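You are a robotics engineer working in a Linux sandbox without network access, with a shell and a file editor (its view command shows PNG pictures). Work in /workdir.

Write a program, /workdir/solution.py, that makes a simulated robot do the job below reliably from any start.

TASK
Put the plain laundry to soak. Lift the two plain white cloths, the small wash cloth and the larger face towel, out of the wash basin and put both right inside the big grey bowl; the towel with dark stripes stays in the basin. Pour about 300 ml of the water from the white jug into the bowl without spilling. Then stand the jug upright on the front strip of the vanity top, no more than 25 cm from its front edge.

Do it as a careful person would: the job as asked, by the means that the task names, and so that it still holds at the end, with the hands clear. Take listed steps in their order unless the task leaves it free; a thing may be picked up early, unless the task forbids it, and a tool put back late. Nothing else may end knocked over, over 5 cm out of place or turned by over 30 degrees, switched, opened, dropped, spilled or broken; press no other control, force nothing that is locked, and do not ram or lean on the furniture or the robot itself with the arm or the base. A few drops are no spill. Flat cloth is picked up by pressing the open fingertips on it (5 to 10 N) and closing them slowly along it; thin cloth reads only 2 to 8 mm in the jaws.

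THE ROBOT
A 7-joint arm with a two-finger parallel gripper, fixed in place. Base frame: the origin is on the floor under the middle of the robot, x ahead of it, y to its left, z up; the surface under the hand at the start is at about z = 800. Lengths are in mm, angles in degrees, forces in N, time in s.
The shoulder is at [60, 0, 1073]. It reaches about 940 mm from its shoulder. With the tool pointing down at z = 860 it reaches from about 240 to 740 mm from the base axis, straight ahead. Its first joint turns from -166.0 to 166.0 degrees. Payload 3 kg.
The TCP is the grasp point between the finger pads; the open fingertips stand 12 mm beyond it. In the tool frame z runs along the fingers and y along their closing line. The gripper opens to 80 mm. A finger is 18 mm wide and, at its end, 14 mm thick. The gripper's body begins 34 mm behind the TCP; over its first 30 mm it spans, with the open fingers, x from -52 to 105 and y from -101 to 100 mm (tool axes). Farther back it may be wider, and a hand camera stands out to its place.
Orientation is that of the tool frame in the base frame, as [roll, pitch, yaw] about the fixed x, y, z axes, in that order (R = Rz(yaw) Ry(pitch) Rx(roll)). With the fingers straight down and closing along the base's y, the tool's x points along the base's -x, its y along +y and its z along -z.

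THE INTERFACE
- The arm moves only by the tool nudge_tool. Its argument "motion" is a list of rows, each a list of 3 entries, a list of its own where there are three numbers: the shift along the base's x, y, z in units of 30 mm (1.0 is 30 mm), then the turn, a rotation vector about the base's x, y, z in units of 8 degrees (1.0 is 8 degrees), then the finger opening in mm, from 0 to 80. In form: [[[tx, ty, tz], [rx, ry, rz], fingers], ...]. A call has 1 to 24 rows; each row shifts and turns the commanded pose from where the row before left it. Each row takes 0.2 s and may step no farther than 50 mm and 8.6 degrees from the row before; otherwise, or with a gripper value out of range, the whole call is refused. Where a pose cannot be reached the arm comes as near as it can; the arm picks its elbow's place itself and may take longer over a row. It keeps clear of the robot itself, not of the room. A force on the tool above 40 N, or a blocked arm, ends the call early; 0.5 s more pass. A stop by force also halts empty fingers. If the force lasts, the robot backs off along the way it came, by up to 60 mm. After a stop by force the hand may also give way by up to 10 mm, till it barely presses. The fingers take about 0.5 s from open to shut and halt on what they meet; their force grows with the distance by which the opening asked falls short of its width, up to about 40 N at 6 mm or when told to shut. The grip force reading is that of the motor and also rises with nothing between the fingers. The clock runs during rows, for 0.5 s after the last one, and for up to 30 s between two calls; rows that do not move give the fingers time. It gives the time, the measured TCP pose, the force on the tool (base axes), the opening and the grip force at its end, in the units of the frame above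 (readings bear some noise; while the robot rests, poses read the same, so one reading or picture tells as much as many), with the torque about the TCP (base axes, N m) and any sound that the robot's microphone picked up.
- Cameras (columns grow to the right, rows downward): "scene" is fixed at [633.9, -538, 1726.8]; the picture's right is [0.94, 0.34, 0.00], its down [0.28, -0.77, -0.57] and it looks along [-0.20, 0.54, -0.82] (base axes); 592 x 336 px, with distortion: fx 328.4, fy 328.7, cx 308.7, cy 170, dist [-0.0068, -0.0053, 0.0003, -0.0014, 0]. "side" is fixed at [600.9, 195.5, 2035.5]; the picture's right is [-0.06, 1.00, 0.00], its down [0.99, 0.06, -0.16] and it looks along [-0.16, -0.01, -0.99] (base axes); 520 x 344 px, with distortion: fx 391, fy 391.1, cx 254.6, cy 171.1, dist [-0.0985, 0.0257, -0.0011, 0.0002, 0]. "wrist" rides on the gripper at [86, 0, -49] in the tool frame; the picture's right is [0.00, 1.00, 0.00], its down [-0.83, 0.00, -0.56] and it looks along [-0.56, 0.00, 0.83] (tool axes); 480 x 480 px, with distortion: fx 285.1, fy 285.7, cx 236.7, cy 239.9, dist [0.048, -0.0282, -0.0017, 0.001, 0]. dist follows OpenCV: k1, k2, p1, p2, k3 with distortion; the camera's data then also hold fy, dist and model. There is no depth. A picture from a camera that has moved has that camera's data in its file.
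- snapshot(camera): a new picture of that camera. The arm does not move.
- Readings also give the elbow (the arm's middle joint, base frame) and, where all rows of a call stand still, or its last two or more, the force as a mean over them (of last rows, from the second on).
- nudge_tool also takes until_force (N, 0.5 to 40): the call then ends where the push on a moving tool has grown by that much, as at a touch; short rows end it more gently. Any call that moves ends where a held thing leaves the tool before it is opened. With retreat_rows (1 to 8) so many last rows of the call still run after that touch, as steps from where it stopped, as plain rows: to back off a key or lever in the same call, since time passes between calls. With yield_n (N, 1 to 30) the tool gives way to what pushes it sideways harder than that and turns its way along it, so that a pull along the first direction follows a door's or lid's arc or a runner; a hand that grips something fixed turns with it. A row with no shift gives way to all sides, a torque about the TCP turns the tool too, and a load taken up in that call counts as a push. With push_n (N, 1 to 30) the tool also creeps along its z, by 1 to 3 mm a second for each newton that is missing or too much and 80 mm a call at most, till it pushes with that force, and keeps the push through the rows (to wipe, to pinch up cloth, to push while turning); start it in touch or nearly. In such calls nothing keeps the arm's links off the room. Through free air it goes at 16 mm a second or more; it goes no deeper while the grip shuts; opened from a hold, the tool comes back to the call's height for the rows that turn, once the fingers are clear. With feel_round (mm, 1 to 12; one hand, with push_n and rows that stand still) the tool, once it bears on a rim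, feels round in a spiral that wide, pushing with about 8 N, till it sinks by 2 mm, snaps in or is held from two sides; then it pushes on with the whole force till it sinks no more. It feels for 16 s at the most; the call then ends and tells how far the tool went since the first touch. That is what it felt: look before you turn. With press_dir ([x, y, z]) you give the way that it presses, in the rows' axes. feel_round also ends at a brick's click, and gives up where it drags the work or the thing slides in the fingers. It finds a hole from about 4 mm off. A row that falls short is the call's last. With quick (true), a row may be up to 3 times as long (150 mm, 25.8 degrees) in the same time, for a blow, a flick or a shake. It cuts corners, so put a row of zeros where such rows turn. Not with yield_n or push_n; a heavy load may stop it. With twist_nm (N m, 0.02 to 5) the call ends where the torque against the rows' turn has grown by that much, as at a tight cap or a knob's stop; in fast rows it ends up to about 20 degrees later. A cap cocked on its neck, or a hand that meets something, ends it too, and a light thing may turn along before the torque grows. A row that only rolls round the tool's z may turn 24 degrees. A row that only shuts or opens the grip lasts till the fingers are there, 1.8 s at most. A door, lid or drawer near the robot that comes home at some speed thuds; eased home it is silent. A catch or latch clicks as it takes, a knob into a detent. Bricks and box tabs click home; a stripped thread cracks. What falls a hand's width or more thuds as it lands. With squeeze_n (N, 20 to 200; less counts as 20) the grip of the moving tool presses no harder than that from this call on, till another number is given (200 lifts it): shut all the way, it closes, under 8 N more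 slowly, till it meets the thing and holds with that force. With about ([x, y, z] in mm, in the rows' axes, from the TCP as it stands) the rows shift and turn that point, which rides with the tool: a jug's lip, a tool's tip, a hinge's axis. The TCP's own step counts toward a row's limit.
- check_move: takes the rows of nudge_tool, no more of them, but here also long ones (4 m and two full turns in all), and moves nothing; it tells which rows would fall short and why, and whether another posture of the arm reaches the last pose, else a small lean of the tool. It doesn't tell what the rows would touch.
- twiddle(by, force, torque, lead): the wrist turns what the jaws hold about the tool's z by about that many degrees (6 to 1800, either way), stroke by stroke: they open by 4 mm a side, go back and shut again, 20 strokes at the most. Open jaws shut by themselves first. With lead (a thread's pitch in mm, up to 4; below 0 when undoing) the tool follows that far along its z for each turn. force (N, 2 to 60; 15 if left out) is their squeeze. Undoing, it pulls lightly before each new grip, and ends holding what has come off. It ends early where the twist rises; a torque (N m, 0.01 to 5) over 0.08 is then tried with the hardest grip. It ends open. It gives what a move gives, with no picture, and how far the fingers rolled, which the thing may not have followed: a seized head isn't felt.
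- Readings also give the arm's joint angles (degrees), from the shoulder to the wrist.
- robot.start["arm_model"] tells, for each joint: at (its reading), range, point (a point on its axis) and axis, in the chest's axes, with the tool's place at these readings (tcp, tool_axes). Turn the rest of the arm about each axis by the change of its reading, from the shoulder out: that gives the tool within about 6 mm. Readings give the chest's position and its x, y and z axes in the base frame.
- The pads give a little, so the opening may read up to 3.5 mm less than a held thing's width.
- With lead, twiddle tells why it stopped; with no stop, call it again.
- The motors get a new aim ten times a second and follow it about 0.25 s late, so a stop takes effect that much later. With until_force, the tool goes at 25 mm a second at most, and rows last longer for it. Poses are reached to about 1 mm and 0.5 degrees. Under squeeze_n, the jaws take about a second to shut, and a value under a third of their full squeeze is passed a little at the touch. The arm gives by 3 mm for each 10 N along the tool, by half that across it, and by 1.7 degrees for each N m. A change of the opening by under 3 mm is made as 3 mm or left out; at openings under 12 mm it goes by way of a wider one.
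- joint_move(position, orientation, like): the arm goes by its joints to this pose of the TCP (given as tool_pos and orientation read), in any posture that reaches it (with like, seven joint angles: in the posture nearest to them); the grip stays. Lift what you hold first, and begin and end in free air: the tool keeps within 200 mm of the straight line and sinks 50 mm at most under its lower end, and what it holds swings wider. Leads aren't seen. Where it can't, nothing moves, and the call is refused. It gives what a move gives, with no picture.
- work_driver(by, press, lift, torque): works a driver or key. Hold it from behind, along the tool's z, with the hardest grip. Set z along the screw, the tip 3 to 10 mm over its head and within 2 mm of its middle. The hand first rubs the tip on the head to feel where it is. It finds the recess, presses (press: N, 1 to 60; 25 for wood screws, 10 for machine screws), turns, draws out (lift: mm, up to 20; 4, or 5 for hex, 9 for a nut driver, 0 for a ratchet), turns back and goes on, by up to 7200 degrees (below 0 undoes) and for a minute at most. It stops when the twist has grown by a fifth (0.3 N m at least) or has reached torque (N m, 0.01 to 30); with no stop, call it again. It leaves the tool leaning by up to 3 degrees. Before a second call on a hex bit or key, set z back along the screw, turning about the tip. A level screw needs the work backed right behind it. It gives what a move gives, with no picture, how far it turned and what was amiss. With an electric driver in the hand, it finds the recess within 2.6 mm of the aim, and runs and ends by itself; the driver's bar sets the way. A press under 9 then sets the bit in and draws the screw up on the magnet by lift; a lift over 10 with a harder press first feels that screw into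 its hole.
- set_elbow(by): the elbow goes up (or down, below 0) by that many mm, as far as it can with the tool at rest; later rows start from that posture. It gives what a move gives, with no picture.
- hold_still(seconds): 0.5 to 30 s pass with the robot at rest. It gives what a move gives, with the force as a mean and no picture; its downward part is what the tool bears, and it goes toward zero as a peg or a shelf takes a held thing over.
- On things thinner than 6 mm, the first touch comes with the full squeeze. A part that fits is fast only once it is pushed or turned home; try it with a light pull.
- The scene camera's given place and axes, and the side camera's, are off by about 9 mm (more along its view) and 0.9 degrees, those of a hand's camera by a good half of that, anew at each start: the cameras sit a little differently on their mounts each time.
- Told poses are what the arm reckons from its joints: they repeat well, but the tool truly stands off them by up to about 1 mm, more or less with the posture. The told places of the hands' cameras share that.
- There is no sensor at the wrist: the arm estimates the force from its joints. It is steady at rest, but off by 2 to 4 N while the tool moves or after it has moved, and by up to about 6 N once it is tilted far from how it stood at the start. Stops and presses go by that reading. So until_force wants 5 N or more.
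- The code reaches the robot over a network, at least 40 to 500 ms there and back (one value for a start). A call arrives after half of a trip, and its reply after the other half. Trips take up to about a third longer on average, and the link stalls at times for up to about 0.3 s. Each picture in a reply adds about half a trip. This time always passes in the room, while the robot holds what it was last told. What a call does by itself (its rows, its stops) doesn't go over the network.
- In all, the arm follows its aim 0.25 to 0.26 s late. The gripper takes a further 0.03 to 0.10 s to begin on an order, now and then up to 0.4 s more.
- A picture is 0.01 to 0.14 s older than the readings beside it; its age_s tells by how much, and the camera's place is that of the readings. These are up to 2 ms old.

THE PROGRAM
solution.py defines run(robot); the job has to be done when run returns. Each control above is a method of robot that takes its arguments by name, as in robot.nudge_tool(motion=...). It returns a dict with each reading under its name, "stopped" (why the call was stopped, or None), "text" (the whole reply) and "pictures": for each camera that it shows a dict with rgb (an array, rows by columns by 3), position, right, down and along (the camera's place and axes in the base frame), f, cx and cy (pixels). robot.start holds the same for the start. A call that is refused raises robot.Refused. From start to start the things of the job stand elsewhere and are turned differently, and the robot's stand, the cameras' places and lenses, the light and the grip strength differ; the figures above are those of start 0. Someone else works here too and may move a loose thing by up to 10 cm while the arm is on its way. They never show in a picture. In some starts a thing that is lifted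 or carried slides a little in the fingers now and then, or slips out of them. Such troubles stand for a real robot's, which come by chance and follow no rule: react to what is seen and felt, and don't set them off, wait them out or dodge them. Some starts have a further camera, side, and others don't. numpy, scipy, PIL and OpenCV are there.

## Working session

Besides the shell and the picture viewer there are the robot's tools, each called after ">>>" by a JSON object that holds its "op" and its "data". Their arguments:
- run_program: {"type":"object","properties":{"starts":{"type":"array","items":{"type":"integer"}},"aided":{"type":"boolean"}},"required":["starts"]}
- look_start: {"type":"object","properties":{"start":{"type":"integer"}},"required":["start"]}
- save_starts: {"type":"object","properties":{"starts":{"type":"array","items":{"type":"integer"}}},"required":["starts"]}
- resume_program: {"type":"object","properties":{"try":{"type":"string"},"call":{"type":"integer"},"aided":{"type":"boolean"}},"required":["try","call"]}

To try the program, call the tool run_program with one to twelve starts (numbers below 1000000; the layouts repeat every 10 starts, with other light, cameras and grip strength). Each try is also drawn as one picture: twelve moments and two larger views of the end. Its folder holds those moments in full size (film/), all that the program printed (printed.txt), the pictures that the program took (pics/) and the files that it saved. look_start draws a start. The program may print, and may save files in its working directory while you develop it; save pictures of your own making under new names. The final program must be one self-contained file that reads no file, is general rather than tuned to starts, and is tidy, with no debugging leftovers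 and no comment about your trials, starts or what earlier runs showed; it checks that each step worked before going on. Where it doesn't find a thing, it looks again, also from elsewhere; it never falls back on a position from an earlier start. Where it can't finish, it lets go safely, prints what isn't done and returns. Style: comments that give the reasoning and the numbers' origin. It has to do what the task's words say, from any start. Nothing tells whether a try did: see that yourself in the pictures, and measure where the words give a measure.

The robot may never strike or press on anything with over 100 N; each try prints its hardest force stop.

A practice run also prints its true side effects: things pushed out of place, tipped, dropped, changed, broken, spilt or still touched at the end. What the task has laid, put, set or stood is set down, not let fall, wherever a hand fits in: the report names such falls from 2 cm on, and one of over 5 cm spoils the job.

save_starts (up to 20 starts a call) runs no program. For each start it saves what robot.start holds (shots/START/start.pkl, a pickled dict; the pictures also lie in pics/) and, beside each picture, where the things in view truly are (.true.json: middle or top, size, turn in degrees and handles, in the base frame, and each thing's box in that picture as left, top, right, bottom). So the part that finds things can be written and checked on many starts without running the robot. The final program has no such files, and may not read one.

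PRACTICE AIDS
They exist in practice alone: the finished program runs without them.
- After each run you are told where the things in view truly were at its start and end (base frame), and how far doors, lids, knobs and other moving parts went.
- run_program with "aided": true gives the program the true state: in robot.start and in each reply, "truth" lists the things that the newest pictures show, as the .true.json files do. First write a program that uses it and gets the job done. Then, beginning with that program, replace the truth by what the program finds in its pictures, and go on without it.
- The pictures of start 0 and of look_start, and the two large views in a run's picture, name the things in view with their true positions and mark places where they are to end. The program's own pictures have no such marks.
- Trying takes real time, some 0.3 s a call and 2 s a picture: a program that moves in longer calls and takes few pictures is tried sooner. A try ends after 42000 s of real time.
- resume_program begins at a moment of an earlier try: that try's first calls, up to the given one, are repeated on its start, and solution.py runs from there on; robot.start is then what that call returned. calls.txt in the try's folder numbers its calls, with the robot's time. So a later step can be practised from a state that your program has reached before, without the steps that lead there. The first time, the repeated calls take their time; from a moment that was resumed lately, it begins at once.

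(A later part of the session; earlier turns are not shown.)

View /workdir/view/m.png

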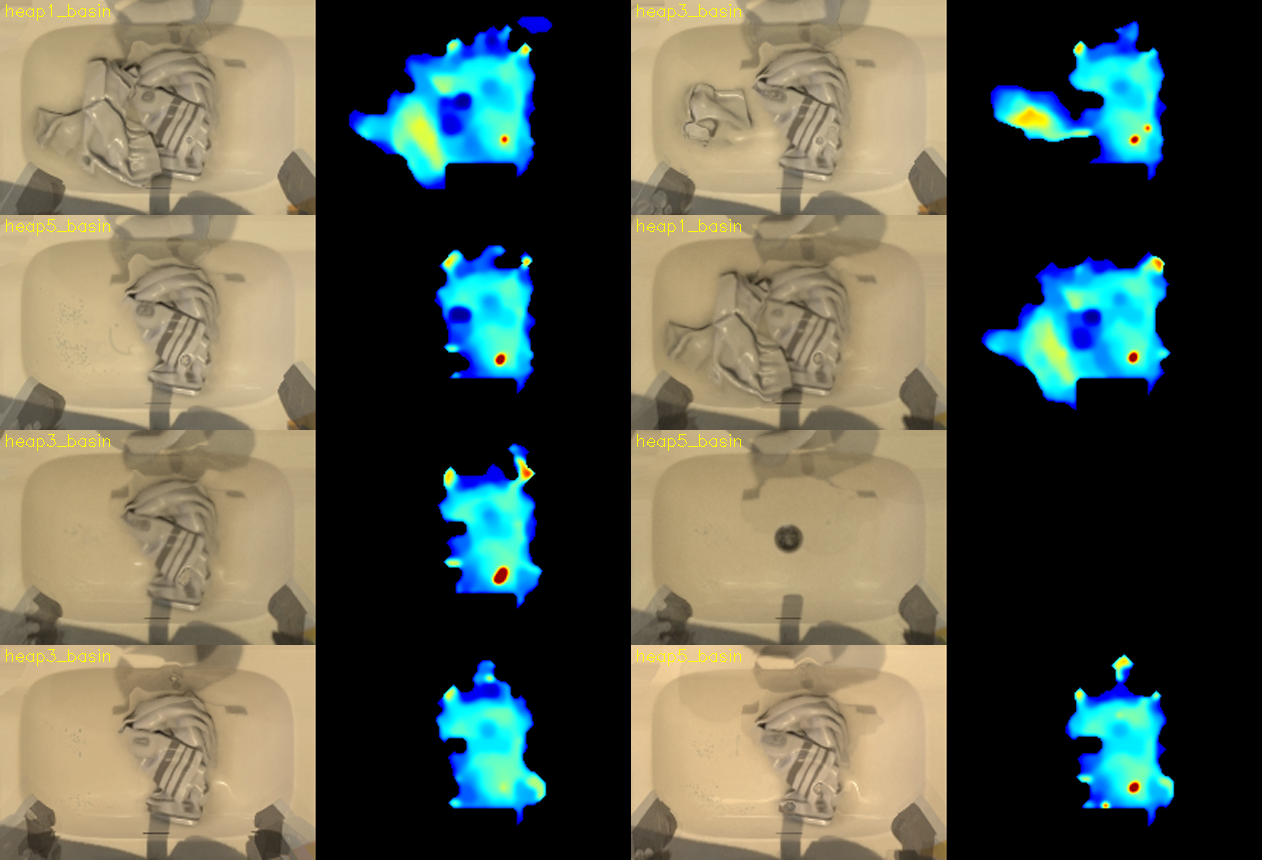

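```bash
cd /workdir; wc -l src/*.py dev/x_*.py; cat src/a_head.py src/c_heap.py
```

```text
  165 src/a_head.py
  318 src/b_vision.py
   95 src/c_heap.py
  304 src/d_arm.py
  169 src/e_survey.py
  144 src/f_laundry.py
  184 src/g_water.py
   29 src/h_run.py
   16 dev/x_collect.py
   10 dev/x_dbg.py
   14 dev/x_elbow.py
   25 dev/x_jug.py
   10 dev/x_laundry.py
    4 dev/x_quiet.py
 1487 total
"""Put the plain laundry to soak.

1. Survey: find the bowl, the vanity's front edge, the basin and the jug by matching their
   outlines in the pictures, and calibrate the hand camera on the jug's rim.
2. Laundry: build a height map of the basin from several views, find the dark stripes, and
   carry the cloth that lies well away from them into the bowl, piece by piece.
3. Water: read the level in the jug, tilt it till all but 300 ml less can stay in it, stand it
   on the front strip, and read the level again to see what was really poured.

Lengths are in mm and angles in degrees; poses are 4 x 4 matrices in the robot's base frame.
"""
from contextlib import suppress
from itertools import combinations, product

import cv2
import numpy as np
from scipy import ndimage
from scipy.optimize import least_squares
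from scipy.spatial import cKDTree
from scipy.spatial.transform import Rotation

# --- Sizes of the things, measured in rectified pictures of the hand camera. ---
TOP_GUESS = 800.0                       # from the task; the true height is found by the camera

BOWL_HALF = np.array([180.0, 160.0])    # outer edge of the rim, a rounded rectangle
BOWL_CORNER, BOWL_RIM, BOWL_HEIGHT = 97.0, 18.0, 150.0
BOWL_SLOPE = 0.16                       # the wall draws in by 23 mm down to the bottom

JUG_HEIGHT = 145.0                      # jug frame: origin under its middle, x to the spout
JUG_RIM = 58.8                          # radius of the bright line on top of the rim
JUG_INSIDE, JUG_SLOPE = 48.1, 0.0585    # inner radius at the foot, and its growth with height
JUG_WALL, JUG_FLOOR = 2.5, 3.0
SPOUT, SPOUT_SPAN = 11.0, 42.0          # how far the spout stands out, and over what half angle
HANDLE_OUT, HANDLE_TOP, HANDLE_FOOT, HANDLE_ROD = 93.4, 131.5, 40.0, 5.5

# Vanity frame: origin on the front edge before the basin's middle, x to the back, z up.
BASIN_MIDDLE = np.array([450.0, 0.0])
BASIN_HALF = np.array([170.0, 270.0])   # its rim is a superellipse of the fourth order
BASIN_DEPTH, BASIN_SHAPE = 118.0, 3.75  # depth = 118 (1 - r ** 3.75), r being 1 at the rim
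KEEP_OUT = np.array([                   # generous boxes round what is fixed or kept there
    [[570, -45, -20], [800, 75, 190]],      # tap, with its lever
    [[545, -490, 250], [800, 120, 1200]],   # jacket hung over the basin
    [[400, -1300, -20], [800, -490, 130]],  # tray with beakers
    [[540, -1300, -20], [800, -560, 400]],  # bottles behind the tray and on the cabinet
    [[280, 285, 180], [800, 500, 600]],     # hair dryer
    [[620, 190, -20], [800, 500, 300]],     # bottle in the corner
    [[-600, 385, -800], [800, 500, 1200]],  # side wall
    [[760, -1300, -20], [900, 500, 1200]],  # back wall
], float)

# --- The hand, from the robot's description. ---
DOWN = np.diag([-1.0, 1.0, -1.0])       # fingers straight down, closing along the base's y
CAMERA_PLACE = np.array([86.0, 0.0, -49.0])
CAMERA_LEAN = 34.2                      # the hand camera looks this far off the tool's z
FINGERTIP = 12.0


class GiveUp(Exception):
    """A step cannot be done safely."""


# ------------------------------------------------------------------------------------------
# Geometry
# ------------------------------------------------------------------------------------------

def turn(axis, degrees):
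    return Rotation.from_euler(axis, degrees, degrees=True).as_matrix()


def pose(place, axes=np.eye(3)):
    matrix = np.eye(4)
    matrix[:3, :3], matrix[:3, 3] = axes, place
    return matrix


def offset_pose(values):
    """The pose for a shift and a rotation vector, six numbers in all."""
    return pose(values[:3], Rotation.from_rotvec(values[3:], degrees=True).as_matrix())


def raised(matrix, by):
    return pose([0, 0, by]) @ matrix


def into_base(frame, points):
    return np.asarray(points, float) @ frame[:3, :3].T + frame[:3, 3]


def into_frame(frame, points):
    return (np.asarray(points, float) - frame[:3, 3]) @ frame[:3, :3]


def heading(vector):
    return np.degrees(np.arctan2(vector[1], vector[0]))


def wrapped(degrees):
    return (degrees + 180.0) % 360.0 - 180.0


def ring(radius, degrees, z=0.0):
    radius, angle, z = np.broadcast_arrays(radius, np.radians(degrees), z)
    return np.stack([radius * np.cos(angle), radius * np.sin(angle), z], -1)


def gap(a, b):
    """Distance and angle between two poses."""
    return (np.linalg.norm(a[:3, 3] - b[:3, 3]),
            np.degrees(Rotation.from_matrix(a[:3, :3] @ b[:3, :3].T).magnitude()))


def flat_distance(a, b):
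    return np.linalg.norm(a[:2, 3] - b[:2, 3])


def grid(middle, half, step):
    """Points (x, y) of a regular grid; its first index runs along x."""
    half = np.broadcast_to(half, 2)
    axes = [m + step * np.arange(-round(h / step), round(h / step) + 1)
            for m, h in zip(middle, half)]
    return np.stack(np.meshgrid(*axes, indexing="ij"), -1).astype(float)


def at_height(xy, z):
    xy = np.asarray(xy, float)
    return np.concatenate([xy, np.broadcast_to(z, xy.shape[:-1])[..., None]], -1)


def box_distance(offset, half):
    """Signed distance from a box that is centred on the origin."""
    out = np.abs(offset) - half
    return np.linalg.norm(np.maximum(out, 0), axis=-1) + np.minimum(out.max(-1), 0)


def outside_bowl(bowl, points):
    """How far points lie outside the outer edge of the bowl's rim, seen from above."""
    return box_distance(into_frame(bowl, points)[..., :2], BOWL_HALF - BOWL_CORNER) - BOWL_CORNER


def basin_radius(xy):
    return (((xy - BASIN_MIDDLE) / BASIN_HALF) ** 4).sum(-1) ** 0.25


def vanity_height(xy):
    return -BASIN_DEPTH * (1 - np.minimum(basin_radius(xy), 1) ** BASIN_SHAPE)


def evenly(curve, spacing=2.0):
    """A closed curve, resampled at equal steps."""
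    curve = np.vstack([curve, curve[:1]])
    run_up = np.r_[0, np.cumsum(np.linalg.norm(np.diff(curve, axis=0), axis=1))]
    steps = np.arange(0, run_up[-1], spacing)
    return np.stack([np.interp(steps, run_up, column) for column in curve.T], -1)


def bowl_outline(inset):
    spokes = ring(1.0, np.arange(0.5, 360))[:, :2]
    return evenly(np.sign(spokes) * (BOWL_HALF - BOWL_CORNER) + spokes * (BOWL_CORNER - inset))


def basin_outline():
    spokes = ring(1.0, np.arange(0.5, 360))[:, :2]
    return evenly(spokes / basin_radius(BASIN_MIDDLE + spokes)[:, None])


# ------------------------------------------------------------------------------------------
# Seeing the cloth
# ------------------------------------------------------------------------------------------

CELL = 3.0          # of the height maps: about two pixels from where the hand looks


def relief(views, ground, highest):
    """Points on whatever lies over a grid of ground points, up to highest above it.

    White cloth in a white basin shows only by its folds and hems. Each line of sight is
    searched for the height at which these edges fall together in all views. The arm's shadow
    and the wet gloss move from view to view, so they fall together nowhere.
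    """
    rays = np.mean([view.place for view in views], axis=0) - ground
    rays /= rays[..., 2:]
    lifts = np.arange(-6.0, highest, 3.0)
    scores = []
    for lift in lifts:
        edges = []
        for view in views:
            colour, seen = view.at_points(ground + lift * rays)
            dx, dy = np.gradient(blur(colour.mean(-1), 0.6))
            edges.append((dx + 1j * dy) * seen / np.sqrt(dx * dx + dy * dy + 0.022 ** 2))
        scores.append(blur(np.mean([(a * b.conj()).real for a, b in combinations(edges, 2)], 0),
                           1.7))
    lift = ndimage.median_filter(lifts[np.argmax(scores, 0)], 3)
    sure = np.max(scores, 0) - np.median(scores, 0) > 0.12      # more than one pair can give
    return (ground + lift[..., None] * rays)[sure]


def stripe_contrast(light):
    """At each cell, the least contrast within three dark bars, 30 mm long and about 17 mm
    apart, at their best turn. Creases are dark too, but never so evenly spaced and straight."""
    def shifted(image, mm, angle):
        dx, dy, _ = ring(mm / CELL, angle)
        return cv2.warpAffine(image, np.float32([[1, 0, dy], [0, 1, dx]]), image.shape[::-1],
                              borderMode=cv2.BORDER_REPLICATE)

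    best = np.zeros_like(light)
    for period, angle in product((15.0, 17.5, 20.0), range(0, 180, 10)):
        a, ab, b, bc, c = [shifted(light, period * k / 2, angle) for k in range(-2, 3)]
        bars = np.min([ab - a, ab - b, bc - b, bc - c], 0)
        best = np.maximum(best, np.min([shifted(bars, along, angle + 90)
                                        for along in range(-15, 16, 5)], 0))
    return best


class Heap:
    """The cloth on a stretch of the vanity, as maps over a grid xy in the vanity frame:
    cloth (where there is some), thick (its height over the bare ground) and top (its surface)."""

    def __init__(self, views, room, xy, highest):
        self.views, self.frame, self.xy = views, room.vanity, xy
        bare = into_base(room.vanity, at_height(xy, vanity_height(xy)))
        points = relief(views, bare, highest)
        thick = np.zeros(xy.shape[:2])
        np.maximum.at(thick, self.cells(points), points[:, 2] - room.ground(points))
        # Smooth faces between the folds give no points: bridge them, up to 20 mm wide.
        thick = ndimage.median_filter(ndimage.grey_closing(thick, 7), 5)
        # Crumpled cloth is over 10 mm high and 20 mm wide, and covers 15 cm2 at least.
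        solid = ndimage.binary_opening(ndimage.binary_fill_holes(thick > 10), iterations=3)
        labels, _ = ndimage.label(solid & room.open_to_view(bare))
        self.cloth = (labels > 0) & (np.bincount(labels.ravel())[labels] * CELL ** 2 > 1500)
        self.thick = blur(thick * self.cloth, 1.5)
        self.top = at_height(bare[..., :2], room.ground(bare) + self.thick)

    def cells(self, points):
        index = np.round((into_frame(self.frame, points)[..., :2] - self.xy[0, 0]) / CELL)
        return tuple(np.moveaxis(np.clip(index, 0, np.array(self.xy.shape[:2]) - 1), -1, 0)
                     .astype(int))

    def away_from(self, place):
        return np.linalg.norm(self.top[..., :2] - place[:2], axis=-1)

    def stripes(self):
        """The middle of the dark stripes, or None. Their contrast is over 0.2, a crease's under 0.1."""
        surface = self.top.copy()
        surface[..., 2] = blur(surface[..., 2], 3.0)
        contrast = np.median([stripe_contrast(view.at_points(surface)[0].mean(-1))
                              for view in self.views], axis=0) * self.cloth
        print("DBG stripes", contrast.max(), (contrast * (self.away_from(self.top[np.unravel_index(contrast.argmax(), contrast.shape)]) > 85)).max())
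        if contrast.max() < 0.14:
            return None
        peak = self.top[np.unravel_index(contrast.argmax(), contrast.shape)]
        return self.top[(contrast > 0.6 * contrast.max()) & (self.away_from(peak) < 80)].mean(0)

    def best_hold(self, part):
        """Where to pinch a part of the heap: at its thickest, where the uppermost cloth lies,
        and near its middle, so that the cloth hangs short."""
        middle = np.average(self.top[part], axis=0, weights=self.thick[part])
        worth = np.where(part, blur(self.thick, 4.0) - 0.25 * self.away_from(middle), -np.inf)
        return self.top[np.unravel_index(worth.argmax(), worth.shape)]
```

```bash
cd /workdir; cat src/f_laundry.py src/h_run.py dev/x_dbg.py dev/x_quiet.py dev/x_laundry.py
```

```text
# ------------------------------------------------------------------------------------------
# Step 2: laundry
# ------------------------------------------------------------------------------------------

CARRY_HEIGHT = 440.0    # a towel held near its middle hangs 200 mm; the bowl is 150 high
CLOTH_OPENING = 70.0
CLOTH_BITE = 28.0       # the TCP goes this far into a heap: deep enough for its top piece only
STRIPED_REACH = 150.0   # the crumpled striped towel reaches no farther from its stripes,
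STRIPED_SIDE = 95.0     # and no farther than this on the side where another cloth lies


def scan(arm, middle, half, highest, distance, yaw, slant):
    """The heap round a place in the vanity frame, from four views set in a diamond."""
    target = into_base(arm.room.vanity, middle)
    for swing in (0, 20, -20):
        views = [arm.look(target + ring(ahead, yaw + swing), distance, yaw + swing, slant, sideways)
                 for ahead, sideways in ((-75, 0), (0, 13), (60, 0), (0, -13))]
        if all(views):
            return Heap(views, arm.room, grid(middle[:2], half, CELL), highest)
    raise GiveUp("the hand camera could not get a view of the laundry")


def scan_basin(arm, swing=0.0):
    return scan(arm, [*BASIN_MIDDLE, -80], BASIN_HALF + 40, 110, 460,
                heading(arm.room.vanity[:, 0]) + swing, 28)


def scan_bowl(arm):
    """The bowl with the way to it, and the part of the heap that is in neither bowl nor basin."""
    room = arm.room
    find_bowl(arm)
    heap = scan(arm, into_frame(room.vanity, room.bowl[:3, 3]) + [40, 40, 40], 330, 200, 540,
                arm.bearing(room.bowl[:, 3]), 14)
    astray = (heap.cloth & (outside_bowl(room.bowl, heap.top) > -BOWL_RIM)
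              & (basin_radius(heap.xy) > 1))
    debug_heap(heap, room, "bowl")
    return heap, astray if astray.sum() * CELL ** 2 > 800 else None


def plain_part(heap, stripes):
    """The cloth that lies beyond the striped towel, towards the heap's far end, or None."""
    distance = heap.away_from(stripes) * heap.cloth
    end = np.unravel_index(distance.argmax(), distance.shape)
    print("DBG far", distance[end], "area", heap.cloth.sum() * CELL ** 2, "vol", heap.thick.sum() * CELL ** 2 / 1000)
    if distance[end] < STRIPED_REACH:
        return None
    beyond = (heap.top - stripes)[..., :2] @ (heap.top[end] - stripes)[:2] / distance[end]
    return heap.cloth & (beyond > STRIPED_SIDE)


def plan_pinch(arm, heap, spot):
    """Poses high up, above the spot, and in the cloth. The fingers should close across a ridge
    and get well into it; the hand leans where reach or the basin's wall call for that."""
    room, bearing = arm.room, arm.bearing(spot)
    high = spot + ring(120.0, heading(room.bowl[:3, 3] - spot))
    high[2] = room.top + CARRY_HEIGHT
    # Held up this high, the hand cannot point straight down beyond 560 mm from the shoulder.
    stretch = max(np.linalg.norm((high - arm.model.points[0])[:2]) - 530, 0) / 5
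    tips = np.array([[x, side * (CLOTH_OPENING / 2 + y), FINGERTIP]
                     for side, x, y in product((-1, 1), (-9, 9), (0, 14))])
    plans, costs = [], []
    leans = [(0, 0), (0, 36)] + list(product((0, 40, -40), (12, 24))) + [(90, 12), (-90, 12)]
    for (side, lean), spin in product(leans, range(-90, 181, 15)):
        axes = leaning(bearing + side, lean, bearing + spin)
        ends = spot + tips @ axes.T
        # Thin cloth is pressed against the ground: the way down ends by force, 3 mm before this.
        bite = min(CLOTH_BITE, (ends[:, 2] - room.ground(ends)).min() / -axes[2, 2] + 3)
        pinch = pose(spot + bite * axes[:, 2], axes)
        plans.append([pose(high, leaning(arm.bearing(high), stretch, bearing + spin)),
                      pinch @ pose([0, 0, -120]), pinch])
        ridge = spot[2] - heap.top[heap.cells(ends)][:, 2].mean()
        costs.append(0.25 * lean + abs(spin - 30) / 30 - 2 * bite - ridge)
    if arm.rate(plans, costs).min() > arm.rate(plans, costs, with_jug=False).min() + 12:
        move_jug_aside(arm, spot)
    best = arm.choose(plans, costs, "reach the cloth")
    print("DBG pinch", list(product(leans, range(-90, 181, 15)))[best], into_frame(room.vanity, [spot, plans[best][2][:3, 3]]), into_frame(room.vanity, plans[best][1][:3, 1] + room.vanity[:3, 3]))
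    return plans[best]


def lay_cloth(arm, height):
    """Lowers the hanging cloth into the bowl's middle till the TCP is that high over its bottom,
    and lets go. False if the cloth was lost on the way."""
    for _ in range(3):
        low = arm.room.bowl[:3, 3] + [0, 0, height]
        spins = arm.bearing(low) + np.arange(-90, 181, 15)
        plans = [[raised(p, arm.room.top + CARRY_HEIGHT - low[2]), p]
                 for p in (pose(low, leaning(0, 0, spin)) for spin in spins)]
        over, down = plans[arm.choose(plans, abs(spins - split_pose(arm.pose)[6]) / 10,
                                      "lay the cloth down")]
        arrived = arm.move([over], mm=32)
        if not arm.holding:
            return False
        if arrived and not follow_bowl(arm):
            break
    else:
        raise GiveUp("the way of the cloth was blocked")
    if arm.move([raised(down, 25)], mm=28):
        arm.move([down], until_force=10)
    if arm.holding and gap(arm.pose, down)[0] > 45:
        raise GiveUp("the cloth could not be lowered")
    arm.grip(CLOTH_OPENING)
    arm.opening = 80.0
    arm.move([raised(down, arm.room.top + 260 - down[2, 3])], mm=28)
    return True


def carry_cloth(arm, heap, spot, height):
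    """Takes the cloth at spot into the bowl. False if it was missed or slipped on the way."""
    high, above, pinch = plan_pinch(arm, heap, spot)
    arm.opening = CLOTH_OPENING
    if not arm.travel(high):
        raise GiveUp("there is no free way to the cloth")
    if arm.move([above, pinch @ pose([0, 0, -22])], mm=32):
        arm.move([pinch], until_force=7)
        arm.grip(0)
        arm.way_back = [high, above, pinch]
        print("DBG pinched", arm.reading["time"], arm.width, into_frame(pinch, arm.pose[:3, 3]))
    arm.move([above, high] if arm.holding else [above], mm=28)
    print("DBG lifted", arm.reading["time"], arm.width)
    if arm.holding and lay_cloth(arm, height):
        return True
    arm.grip(80)
    return False


def move_laundry(arm):
    room = arm.room
    carried, release = 0, 55.0          # the first cloth piles up under the fingers to 55 mm
    for attempt in range(7):
        heap = scan_basin(arm)
        debug_heap(heap, room, "basin")
        stripes = heap.stripes()
        if stripes is None:
            raise GiveUp("no stripes")
        part = plain_part(heap, stripes)
        if carried == 2 or part is None:
            return
        carried += carry_cloth(arm, heap, heap.best_hold(part), release)
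        heap, astray = scan_bowl(arm)
        release = max(55.0, heap.top[heap.away_from(room.bowl[:, 3]) < 50][:, 2].max() - room.top + 10)
        print("DBG bowl heap", heap.cloth.sum() * CELL ** 2, heap.thick.sum() * CELL ** 2 / 1000, release, astray is not None)
        follow_jug(arm)


# ------------------------------------------------------------------------------------------
# The job
# ------------------------------------------------------------------------------------------

def let_go(arm):
    """Puts what is still held back where it was taken, and lifts the hand clear of everything."""
    if arm.holding:
        high, above, down = arm.way_back
        upright = pose([*arm.pose[:2, 3], max(arm.pose[2, 3], high[2, 3])], high[:3, :3])
        if arm.move([upright, high, above], **CARRY_PACE):
            arm.move([down], until_force=8)
        else:                           # blocked: set it down on whatever is underneath
            arm.move([raised(arm.pose, arm.room.top - arm.pose[2, 3])], until_force=8)
        arm.grip(JUG_OPENING)
        arm.move([arm.pose @ pose([0, 0, -90])], mm=20)
    arm.travel(arm.at_ease(arm.bearing(arm.pose[:, 3])))


def run(robot):
    arm = Arm(robot, Room())
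    still_to_do = ["the plain cloths into the bowl", "300 ml poured, the jug on the front strip"]
    try:
        survey(arm)
        move_laundry(arm)
        del still_to_do[0]
        print(f"The plain laundry is soaking in {pour_water(arm):.0f} ml of water.")
    except (GiveUp, robot.Refused) as reason:
        print(f"Not done or not confirmed: {'; '.join(still_to_do)}. Reason: {reason}.")
    let_go(arm)
import pickle, time
np.set_printoptions(precision=2, suppress=True, linewidth=200)
_n=[0]
def debug_heap(heap, room, name):
    _n[0]+=1
    col=np.median([v.at_points(heap.top)[0] for v in heap.views],0)
    a=np.clip(np.exp(col)[...,::-1]*1.4,0,255).astype(np.uint8)
    b=cv2.applyColorMap(np.clip(heap.thick*2.5,0,255).astype(np.uint8),cv2.COLORMAP_JET)*heap.cloth[...,None]
    cv2.imwrite(f'heap{_n[0]}_{name}.png',np.hstack([a,b]).astype(np.uint8))
    pickle.dump(dict(views=[v.__dict__ for v in heap.views],xy=heap.xy,room={k:v for k,v in room.__dict__.items() if k!='basin'}),open(f'heap{_n[0]}_{name}.pkl','wb'))
import builtins
def print(*a,**k):
    with open('log.txt','a') as f: builtins.print(*a,file=f)
    if not str(a[0]).startswith(('DBG','hover','near','astride','gripped','lifted','high','over','ml')): builtins.print(*a,**k)
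def run(robot):
    import traceback
    room = Room(); arm = Arm(robot, room)
    t=time.time()
    try:
        survey(arm)
        move_laundry(arm)
    except Exception as e:
        print('DBG',traceback.format_exc()); print('FAILED',repr(e))
    print('done',arm.reading['time'],round(time.time()-t))
```

```bash
cd /workdir; cat src/d_arm.py
```

```text
# ------------------------------------------------------------------------------------------
# The room as an obstacle, and the arm
# ------------------------------------------------------------------------------------------

class Room:
    """Where things have been found to be; None for what has not been found yet."""

    def __init__(self):
        self.top = TOP_GUESS
        self.vanity = self.bowl = self.jug = None
        xy = grid(BASIN_MIDDLE, BASIN_HALF + 10, 4.0).reshape(-1, 2)
        self.basin = cKDTree(at_height(xy, vanity_height(xy)))

    def ground(self, points):
        """Height of the bare basin, top or bowl under points. The bowl's rim is taken 15 mm
        wider to each side, as that is how far an edge spreads in a height map."""
        out = outside_bowl(self.bowl, points)
        bowl = np.clip(BOWL_HEIGHT + (out + BOWL_RIM + 15) / BOWL_SLOPE, 3, BOWL_HEIGHT)
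        return self.top + np.where(out < 15, bowl,
                                   vanity_height(into_frame(self.vanity, points)[..., :2]))

    def open_to_view(self, points):
        """Whether points of the vanity lie clear of the jug, the tap and the tray."""
        xy = into_frame(self.vanity, points)[..., :2]
        clear = (xy[..., 0] > 15) & (np.linalg.norm((points - self.jug[:3, 3])[..., :2], axis=-1)
                                     > HANDLE_OUT + 25)
        for low, high in KEEP_OUT[KEEP_OUT[:, 0, 2] < 0][..., :2]:
            clear &= box_distance(xy - (low + high) / 2, (high - low) / 2) > 10
        return clear

    def distance(self, points, with_jug=True):
        """From each point to the nearest thing; below zero inside one."""
        height = points[..., 2] - self.top
        if self.vanity is None or self.bowl is None:
            return height - BOWL_HEIGHT         # unsurveyed: keep above all that stands there
        local = into_frame(self.vanity, points)
        nearest = np.where(local[..., 0] < 0, np.hypot(local[..., 0], np.maximum(height, 0)),
                           height)
        sunk = (basin_radius(local[..., :2]) < 1) & (height < 100)
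        nearest[sunk] = self.basin.query(local[sunk])[0] * np.sign(
            height[sunk] - vanity_height(local[sunk][:, :2]))
        others = [box_distance(local - (low + high) / 2, (high - low) / 2)
                  for low, high in KEEP_OUT]
        out = outside_bowl(self.bowl, points)
        inside = -out - BOWL_RIM - BOWL_SLOPE * np.maximum(BOWL_HEIGHT - height, 0)
        others.append(np.hypot(np.maximum(np.maximum(out, inside), 0),
                               np.maximum(height - BOWL_HEIGHT, 0)))
        if self.jug is None:
            others.append(height - JUG_HEIGHT)
        elif with_jug:
            x, y, _ = np.moveaxis(into_frame(self.jug, points), -1, 0)
            beside = np.min([np.hypot(x - middle, y) - radius for middle, radius in
                             ((0, 61), (45, 27), (-80, 20))], axis=0)   # body, spout, handle
            others.append(np.hypot(np.maximum(beside, 0), np.maximum(height - JUG_HEIGHT, 0)))
        return np.min([nearest] + others, axis=0)


def split_pose(matrix):
    """Place, lean of the fingers from straight down, and spin about them.

    The last joint lets the hand spin from -119 to 209 degrees against the arm's own direction.
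    Counting the spin within that span makes every interpolation go the way round that is open.
    """
    lean = Rotation.align_vectors([matrix[:3, 2]], [[0, 0, -1]])[0]
    middle = heading(matrix[:3, 3] - 200 * matrix[:3, 2]) + 45
    spin = heading((lean.inv().as_matrix() @ matrix[:3, :3] @ DOWN)[:, 0])
    return np.r_[matrix[:3, 3], lean.as_rotvec(degrees=True), middle + wrapped(spin - middle)]


def between(a, b, mm=40.0, degrees=7.0, steps=None):
    """Poses on a straight way from a (left out) to b, in steps of no more than mm and degrees."""
    a, b = split_pose(a), split_pose(b)
    if steps is None:
        steps = int(max(np.linalg.norm((b - a)[:3]) / mm,
                        np.linalg.norm((b - a)[3:]) / degrees)) + 1
    parts = a + (b - a) * np.linspace(0, 1, steps + 1)[1:, None]
    poses = np.tile(np.eye(4), (steps, 1, 1))
    poses[:, :3, 3] = parts[:, :3]
    poses[:, :3, :3] = (Rotation.from_rotvec(parts[:, 3:6], degrees=True).as_matrix()
                        @ turn("z", parts[:, 6:]) @ DOWN)
    return poses


def through(stops, **pace):
    return np.concatenate([between(a, b, **pace) for a, b in zip(stops, stops[1:])])


def leaning(towards, degrees, spin):
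    """The hand's axes with its fingertips swung out from straight down towards a bearing."""
    return turn("z", towards) @ turn("y", -degrees) @ turn("z", spin - towards) @ DOWN


def look_pose(target, distance, yaw, slant, sideways=0.0):
    """The hand's pose at which its camera looks at target, slant degrees off straight down."""
    axes = turn("z", yaw) @ turn("x", sideways) @ turn("y", CAMERA_LEAN - slant) @ DOWN
    camera = target - distance * axes @ turn("y", -CAMERA_LEAN)[:, 2]
    return pose(camera - axes @ CAMERA_PLACE, axes)


class ArmModel:
    """Foretells the arm's postures along a path. The controller was seen to take the least
    joint motion for each small step, to within about 2 degrees over a long move."""

    # Balls that cover the links: joint that carries it, place from the shoulder with the arm
    # stretched straight up, radius.
    LINKS = np.array([
        [2, 0, 0, 230, 58], [2, 82, 45, 316, 62], [3, 82, -45, 316, 62], [3, 0, 0, 400, 62],
        [4, 0, 0, 475, 60], [4, 0, 50, 520, 50], [4, 0, 80, 565, 36], [4, 0, 88, 605, 36],
        [4, 0, 93, 645, 40], [4, 0, 70, 700, 62], [5, 0, 0, 700, 56], [5, -85, 0, 670, 58],
        [5, -85, 0, 720, 56], [6, -88, 0, 780, 50]], float)
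    # The same for the gripper's body, the camera and its bracket, in the tool frame.
    HAND = np.array([[x, y, z, 12] for x in (-40, 20) for y in (-89, -45, 0, 45, 89)
                     for z in (-46, -90)]
                    + [[86, -10, -58, 25], [86, 10, -58, 25], [60, 0, -85, 25]], float)

    def __init__(self, start):
        model = start["arm_model"]
        chest = pose(start["chest position"], np.array(start["chest axes"]).T)
        self.at, self.range = np.array(model["at"]), np.array(model["range"])
        self.points = into_base(chest, model["point"])
        self.axes = np.array(model["axis"]) @ chest[:3, :3].T
        self.axes /= np.linalg.norm(self.axes, axis=1)[:, None]
        self.tool = chest @ pose(model["tcp"], np.array(model["tool_axes"]).T)
        carriers = self.LINKS[:, 0].astype(int)
        upright = self.moves(np.zeros((1, 7)))[0][carriers]
        links = [into_frame(move, self.points[0] + ball[1:4])
                 for move, ball in zip(upright, self.LINKS)]
        self.balls = np.vstack([links, into_base(self.tool, self.HAND[:, :3])])
        self.carriers = np.r_[carriers, np.full(len(self.HAND), 6)]
        self.radii = np.r_[self.LINKS[:, 4], self.HAND[:, 3]]

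    def moves(self, joints):
        """For each set of joint angles, how each link has moved from the start posture."""
        spins = self.axes * (joints - self.at)[..., None]
        moves = np.tile(np.eye(4), (len(joints), 7, 1, 1))
        moves[..., :3, :3] = Rotation.from_rotvec(
            spins.reshape(-1, 3), degrees=True).as_matrix().reshape(-1, 7, 3, 3)
        moves[..., :3, 3] = self.points - self.carried(moves, self.points)
        for joint in range(1, 7):
            moves[:, joint] = moves[:, joint - 1] @ moves[:, joint]
        return moves

    @staticmethod
    def carried(moves, points):
        return np.einsum("nkij,kj->nki", moves[..., :3, :3], points) + moves[..., :3, 3]

    def step(self, joints, goals):
        """One Newton step towards the goals, and how far off they were (m and rad)."""
        moves = self.moves(joints)
        tool = moves[:, 6] @ self.tool
        twist = Rotation.from_matrix(goals[:, :3, :3] @ tool[:, :3, :3].swapaxes(1, 2))
        error = np.c_[(goals[:, :3, 3] - tool[:, :3, 3]) / 1000, twist.as_rotvec()]
        axes = np.einsum("nkij,kj->nki", moves[..., :3, :3], self.axes)
        levers = (tool[:, None, :3, 3] - self.carried(moves, self.points)) / 1000
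        effect = np.concatenate([np.cross(axes, levers), axes], -1)
        damped = effect.swapaxes(1, 2) @ effect + 2e-4 * np.eye(6)
        change = (effect @ np.linalg.solve(damped, error[..., None]))[..., 0]
        return joints + np.clip(np.degrees(change), -20, 20), np.linalg.norm(error, axis=1)

    def gaps(self, joints, room, with_jug=True):
        """The gap between arm and room for each set of joint angles."""
        balls = self.carried(self.moves(joints)[:, self.carriers], self.balls)
        return (room.distance(balls, with_jug) - self.radii).min(-1)

    def rehearse(self, joints, paths, room, with_jug=True):
        """For paths of equal length: the degrees that the joints have to spare on each, and
        the gap between arm and room at each step."""
        paths = np.asarray(paths)
        joints = np.tile(np.asarray(joints, float), (len(paths), 1))
        spare, gaps = np.full(len(paths), np.inf), []
        for goals in paths.swapaxes(0, 1):
            for _ in range(4):
                joints, miss = self.step(joints, goals)
            to_limit = np.minimum(joints - self.range[:, 0], self.range[:, 1] - joints).min(1)
            to_stretch = joints[:, 3] - 30      # at 27 degrees the elbow is fully stretched
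            spare = np.minimum(spare, np.where(miss < 0.003, np.minimum(to_limit, to_stretch), -99))
            gaps.append(self.gaps(joints, room, with_jug))
        return spare, np.transpose(gaps)


class Arm:
    """Moves the hand through poses and keeps the latest readings."""

    def __init__(self, robot, room):
        self.robot, self.room = robot, room
        self.model = ArmModel(robot.start)
        self.reading = robot.start
        self.opening = 80.0
        self.mount, self.scene_mount = np.zeros(6), np.zeros(6)
        self.way_back = None            # stops that lead to where the held thing was taken

    @property
    def pose(self):
        return pose(self.reading["tool_pos"], turn("xyz", self.reading["orientation"]))

    @property
    def width(self):
        return self.reading["width"]

    @property
    def holding(self):
        """Empty jaws shut to under 1 mm; thin cloth keeps them 2 mm apart, the jug's wall 4."""
        return self.opening == 0 and self.width > 1.0

    def bearing(self, place):
        """The direction in which a place lies from the shoulder."""
        return heading(place[:3] - self.model.points[0])

    def picture(self, camera="wrist"):
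        picture = self.robot.snapshot(camera=camera)["pictures"][camera]
        mounts = {"wrist": self.mount, "scene": self.scene_mount, "side": np.zeros(6)}
        return View(picture, mounts[camera], camera == "wrist" and self.width > 60)

    def rehearse(self, plans, steps=8, with_jug=True):
        paths = [through([self.pose, *stops], steps=steps) for stops in plans]
        return self.model.rehearse(self.reading["joint angles"], paths, self.room, with_jug)

    def rate(self, plans, costs, with_jug=True):
        """Adds to the plans' costs for joints within 20 degrees of a limit and gaps under 25 mm;
        infinite for what the arm cannot follow. The way to the first stop is left to travel()."""
        spare, gaps = self.rehearse(plans, steps=6, with_jug=with_jug)
        free = gaps[:, 5:].min(1)
        costs = costs + np.maximum(20 - spare, 0) + np.maximum(25 - free, 0) ** 2 / 8
        costs[(spare < 3) | (free < 4)] = np.inf
        print("DBG rate", np.isfinite(costs).sum(), len(costs), costs.min(), spare[costs.argmin()], free[costs.argmin()])
        return costs

    def choose(self, plans, costs, purpose, with_jug=True):
        """The index of the best plan."""
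        costs = self.rate(plans, costs, with_jug)
        if np.isinf(costs.min()):
            raise GiveUp(f"the arm finds no free way to {purpose}")
        return costs.argmin()

    def move(self, stops, mm=40.0, degrees=7.0, **options):
        """Goes straight from stop to stop at mm and degrees a row (0.2 s); False if stopped."""
        poses = [self.pose, *through([self.pose, *stops], mm=mm, degrees=degrees)]
        rows = []
        for a, b in zip(poses, poses[1:]):
            spin = Rotation.from_matrix(b[:3, :3] @ a[:3, :3].T).as_rotvec(degrees=True)
            parts = int(np.linalg.norm(spin) / 8.4) + 1
            rows += [[((b - a)[:3, 3] / 30 / parts).tolist(), (spin / 8 / parts).tolist(),
                      self.opening]] * parts
        for first in range(0, len(rows), 24):
            self.reading = self.robot.nudge_tool(motion=rows[first:first + 24], **options)
            if self.reading["stopped"]:
                print("DBG stop", self.reading["time"], self.reading["stopped"])
                return False
        return True

    def grip(self, opening, **options):
        self.opening = float(opening)
        self.reading = self.robot.nudge_tool(motion=[[[0, 0, 0], [0, 0, 0], self.opening]],
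                                             **options)

    def at_ease(self, bearing):
        """A pose high over the top at which every joint is near the middle of its range."""
        return pose(ring(450.0, bearing, self.room.top + 330), leaning(0, 0, bearing + 45))

    def route(self, goal):
        """Stops that lead to goal through free air, straight or over a higher level, or None."""
        here = self.pose
        plans = [between(here, goal, steps=3)]
        for level in (max(here[2, 3], goal[2, 3]), self.room.top + 280, self.room.top + 400):
            plans.append([raised(p, max(level - p[2, 3], 0)) for p in (here, goal)] + [goal])
        plans.append([raised(here, max(self.room.top + 230 - here[2, 3], 0)),
                      self.at_ease(self.bearing((here + goal)[:, 3] / 2)), goal])
        spare, gaps = self.rehearse(plans, steps=12)
        for stops, degrees, free in zip(plans, spare, gaps):
            # Near something already, the way need only not lead nearer.
            if degrees > 2 and free[-1] > 10 and free.min() > min(20, free[0] - 3, free[-1] - 3):
                return [goal] if stops is plans[0] else stops
        return None

    def travel(self, goal, **pace):
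        """Goes to goal through free air; False if there is no way or it was not reached."""
        stops = self.route(goal)
        return stops is not None and self.move(stops, **pace) and gap(self.pose, goal)[0] < 10

    def look(self, target, distance, yaw, slant, sideways=0.0):
        """A picture of target from the place asked for or one near it; None if out of reach."""
        for swing, nearer in ((0, 1), (25, 1), (-25, 1), (0, 0.85), (50, 1), (-50, 1)):
            if self.travel(look_pose(target, distance * nearer, yaw + swing, slant, sideways)):
                view = self.picture()
                self.unwind()
                return view
        return None

    def unwind(self):
        """Going to and fro slowly winds joints 1 and 3 against each other, till one meets its
        limit. This takes the posture with the same hand pose and the elbow upright again."""
        joints = easy = np.array([self.reading["joint angles"]], float)
        if abs(joints[0, 2]) < 30:
            return
        for keep in [0.7] * 40 + [1] * 3:
            easy, _ = self.model.step(easy * [1, 1, keep, 1, 1, 1, 1], self.pose[None])
        if self.model.gaps(np.linspace(joints[0], easy[0], 12), self.room).min() > 60:
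            with suppress(self.robot.Refused):      # then it is tried again at the next look
                self.reading = self.robot.joint_move(
                    position=self.reading["tool_pos"], orientation=self.reading["orientation"],
                    like=easy[0].tolist())
                print("DBG unwind", joints[0], easy[0], self.reading["joint angles"])
```

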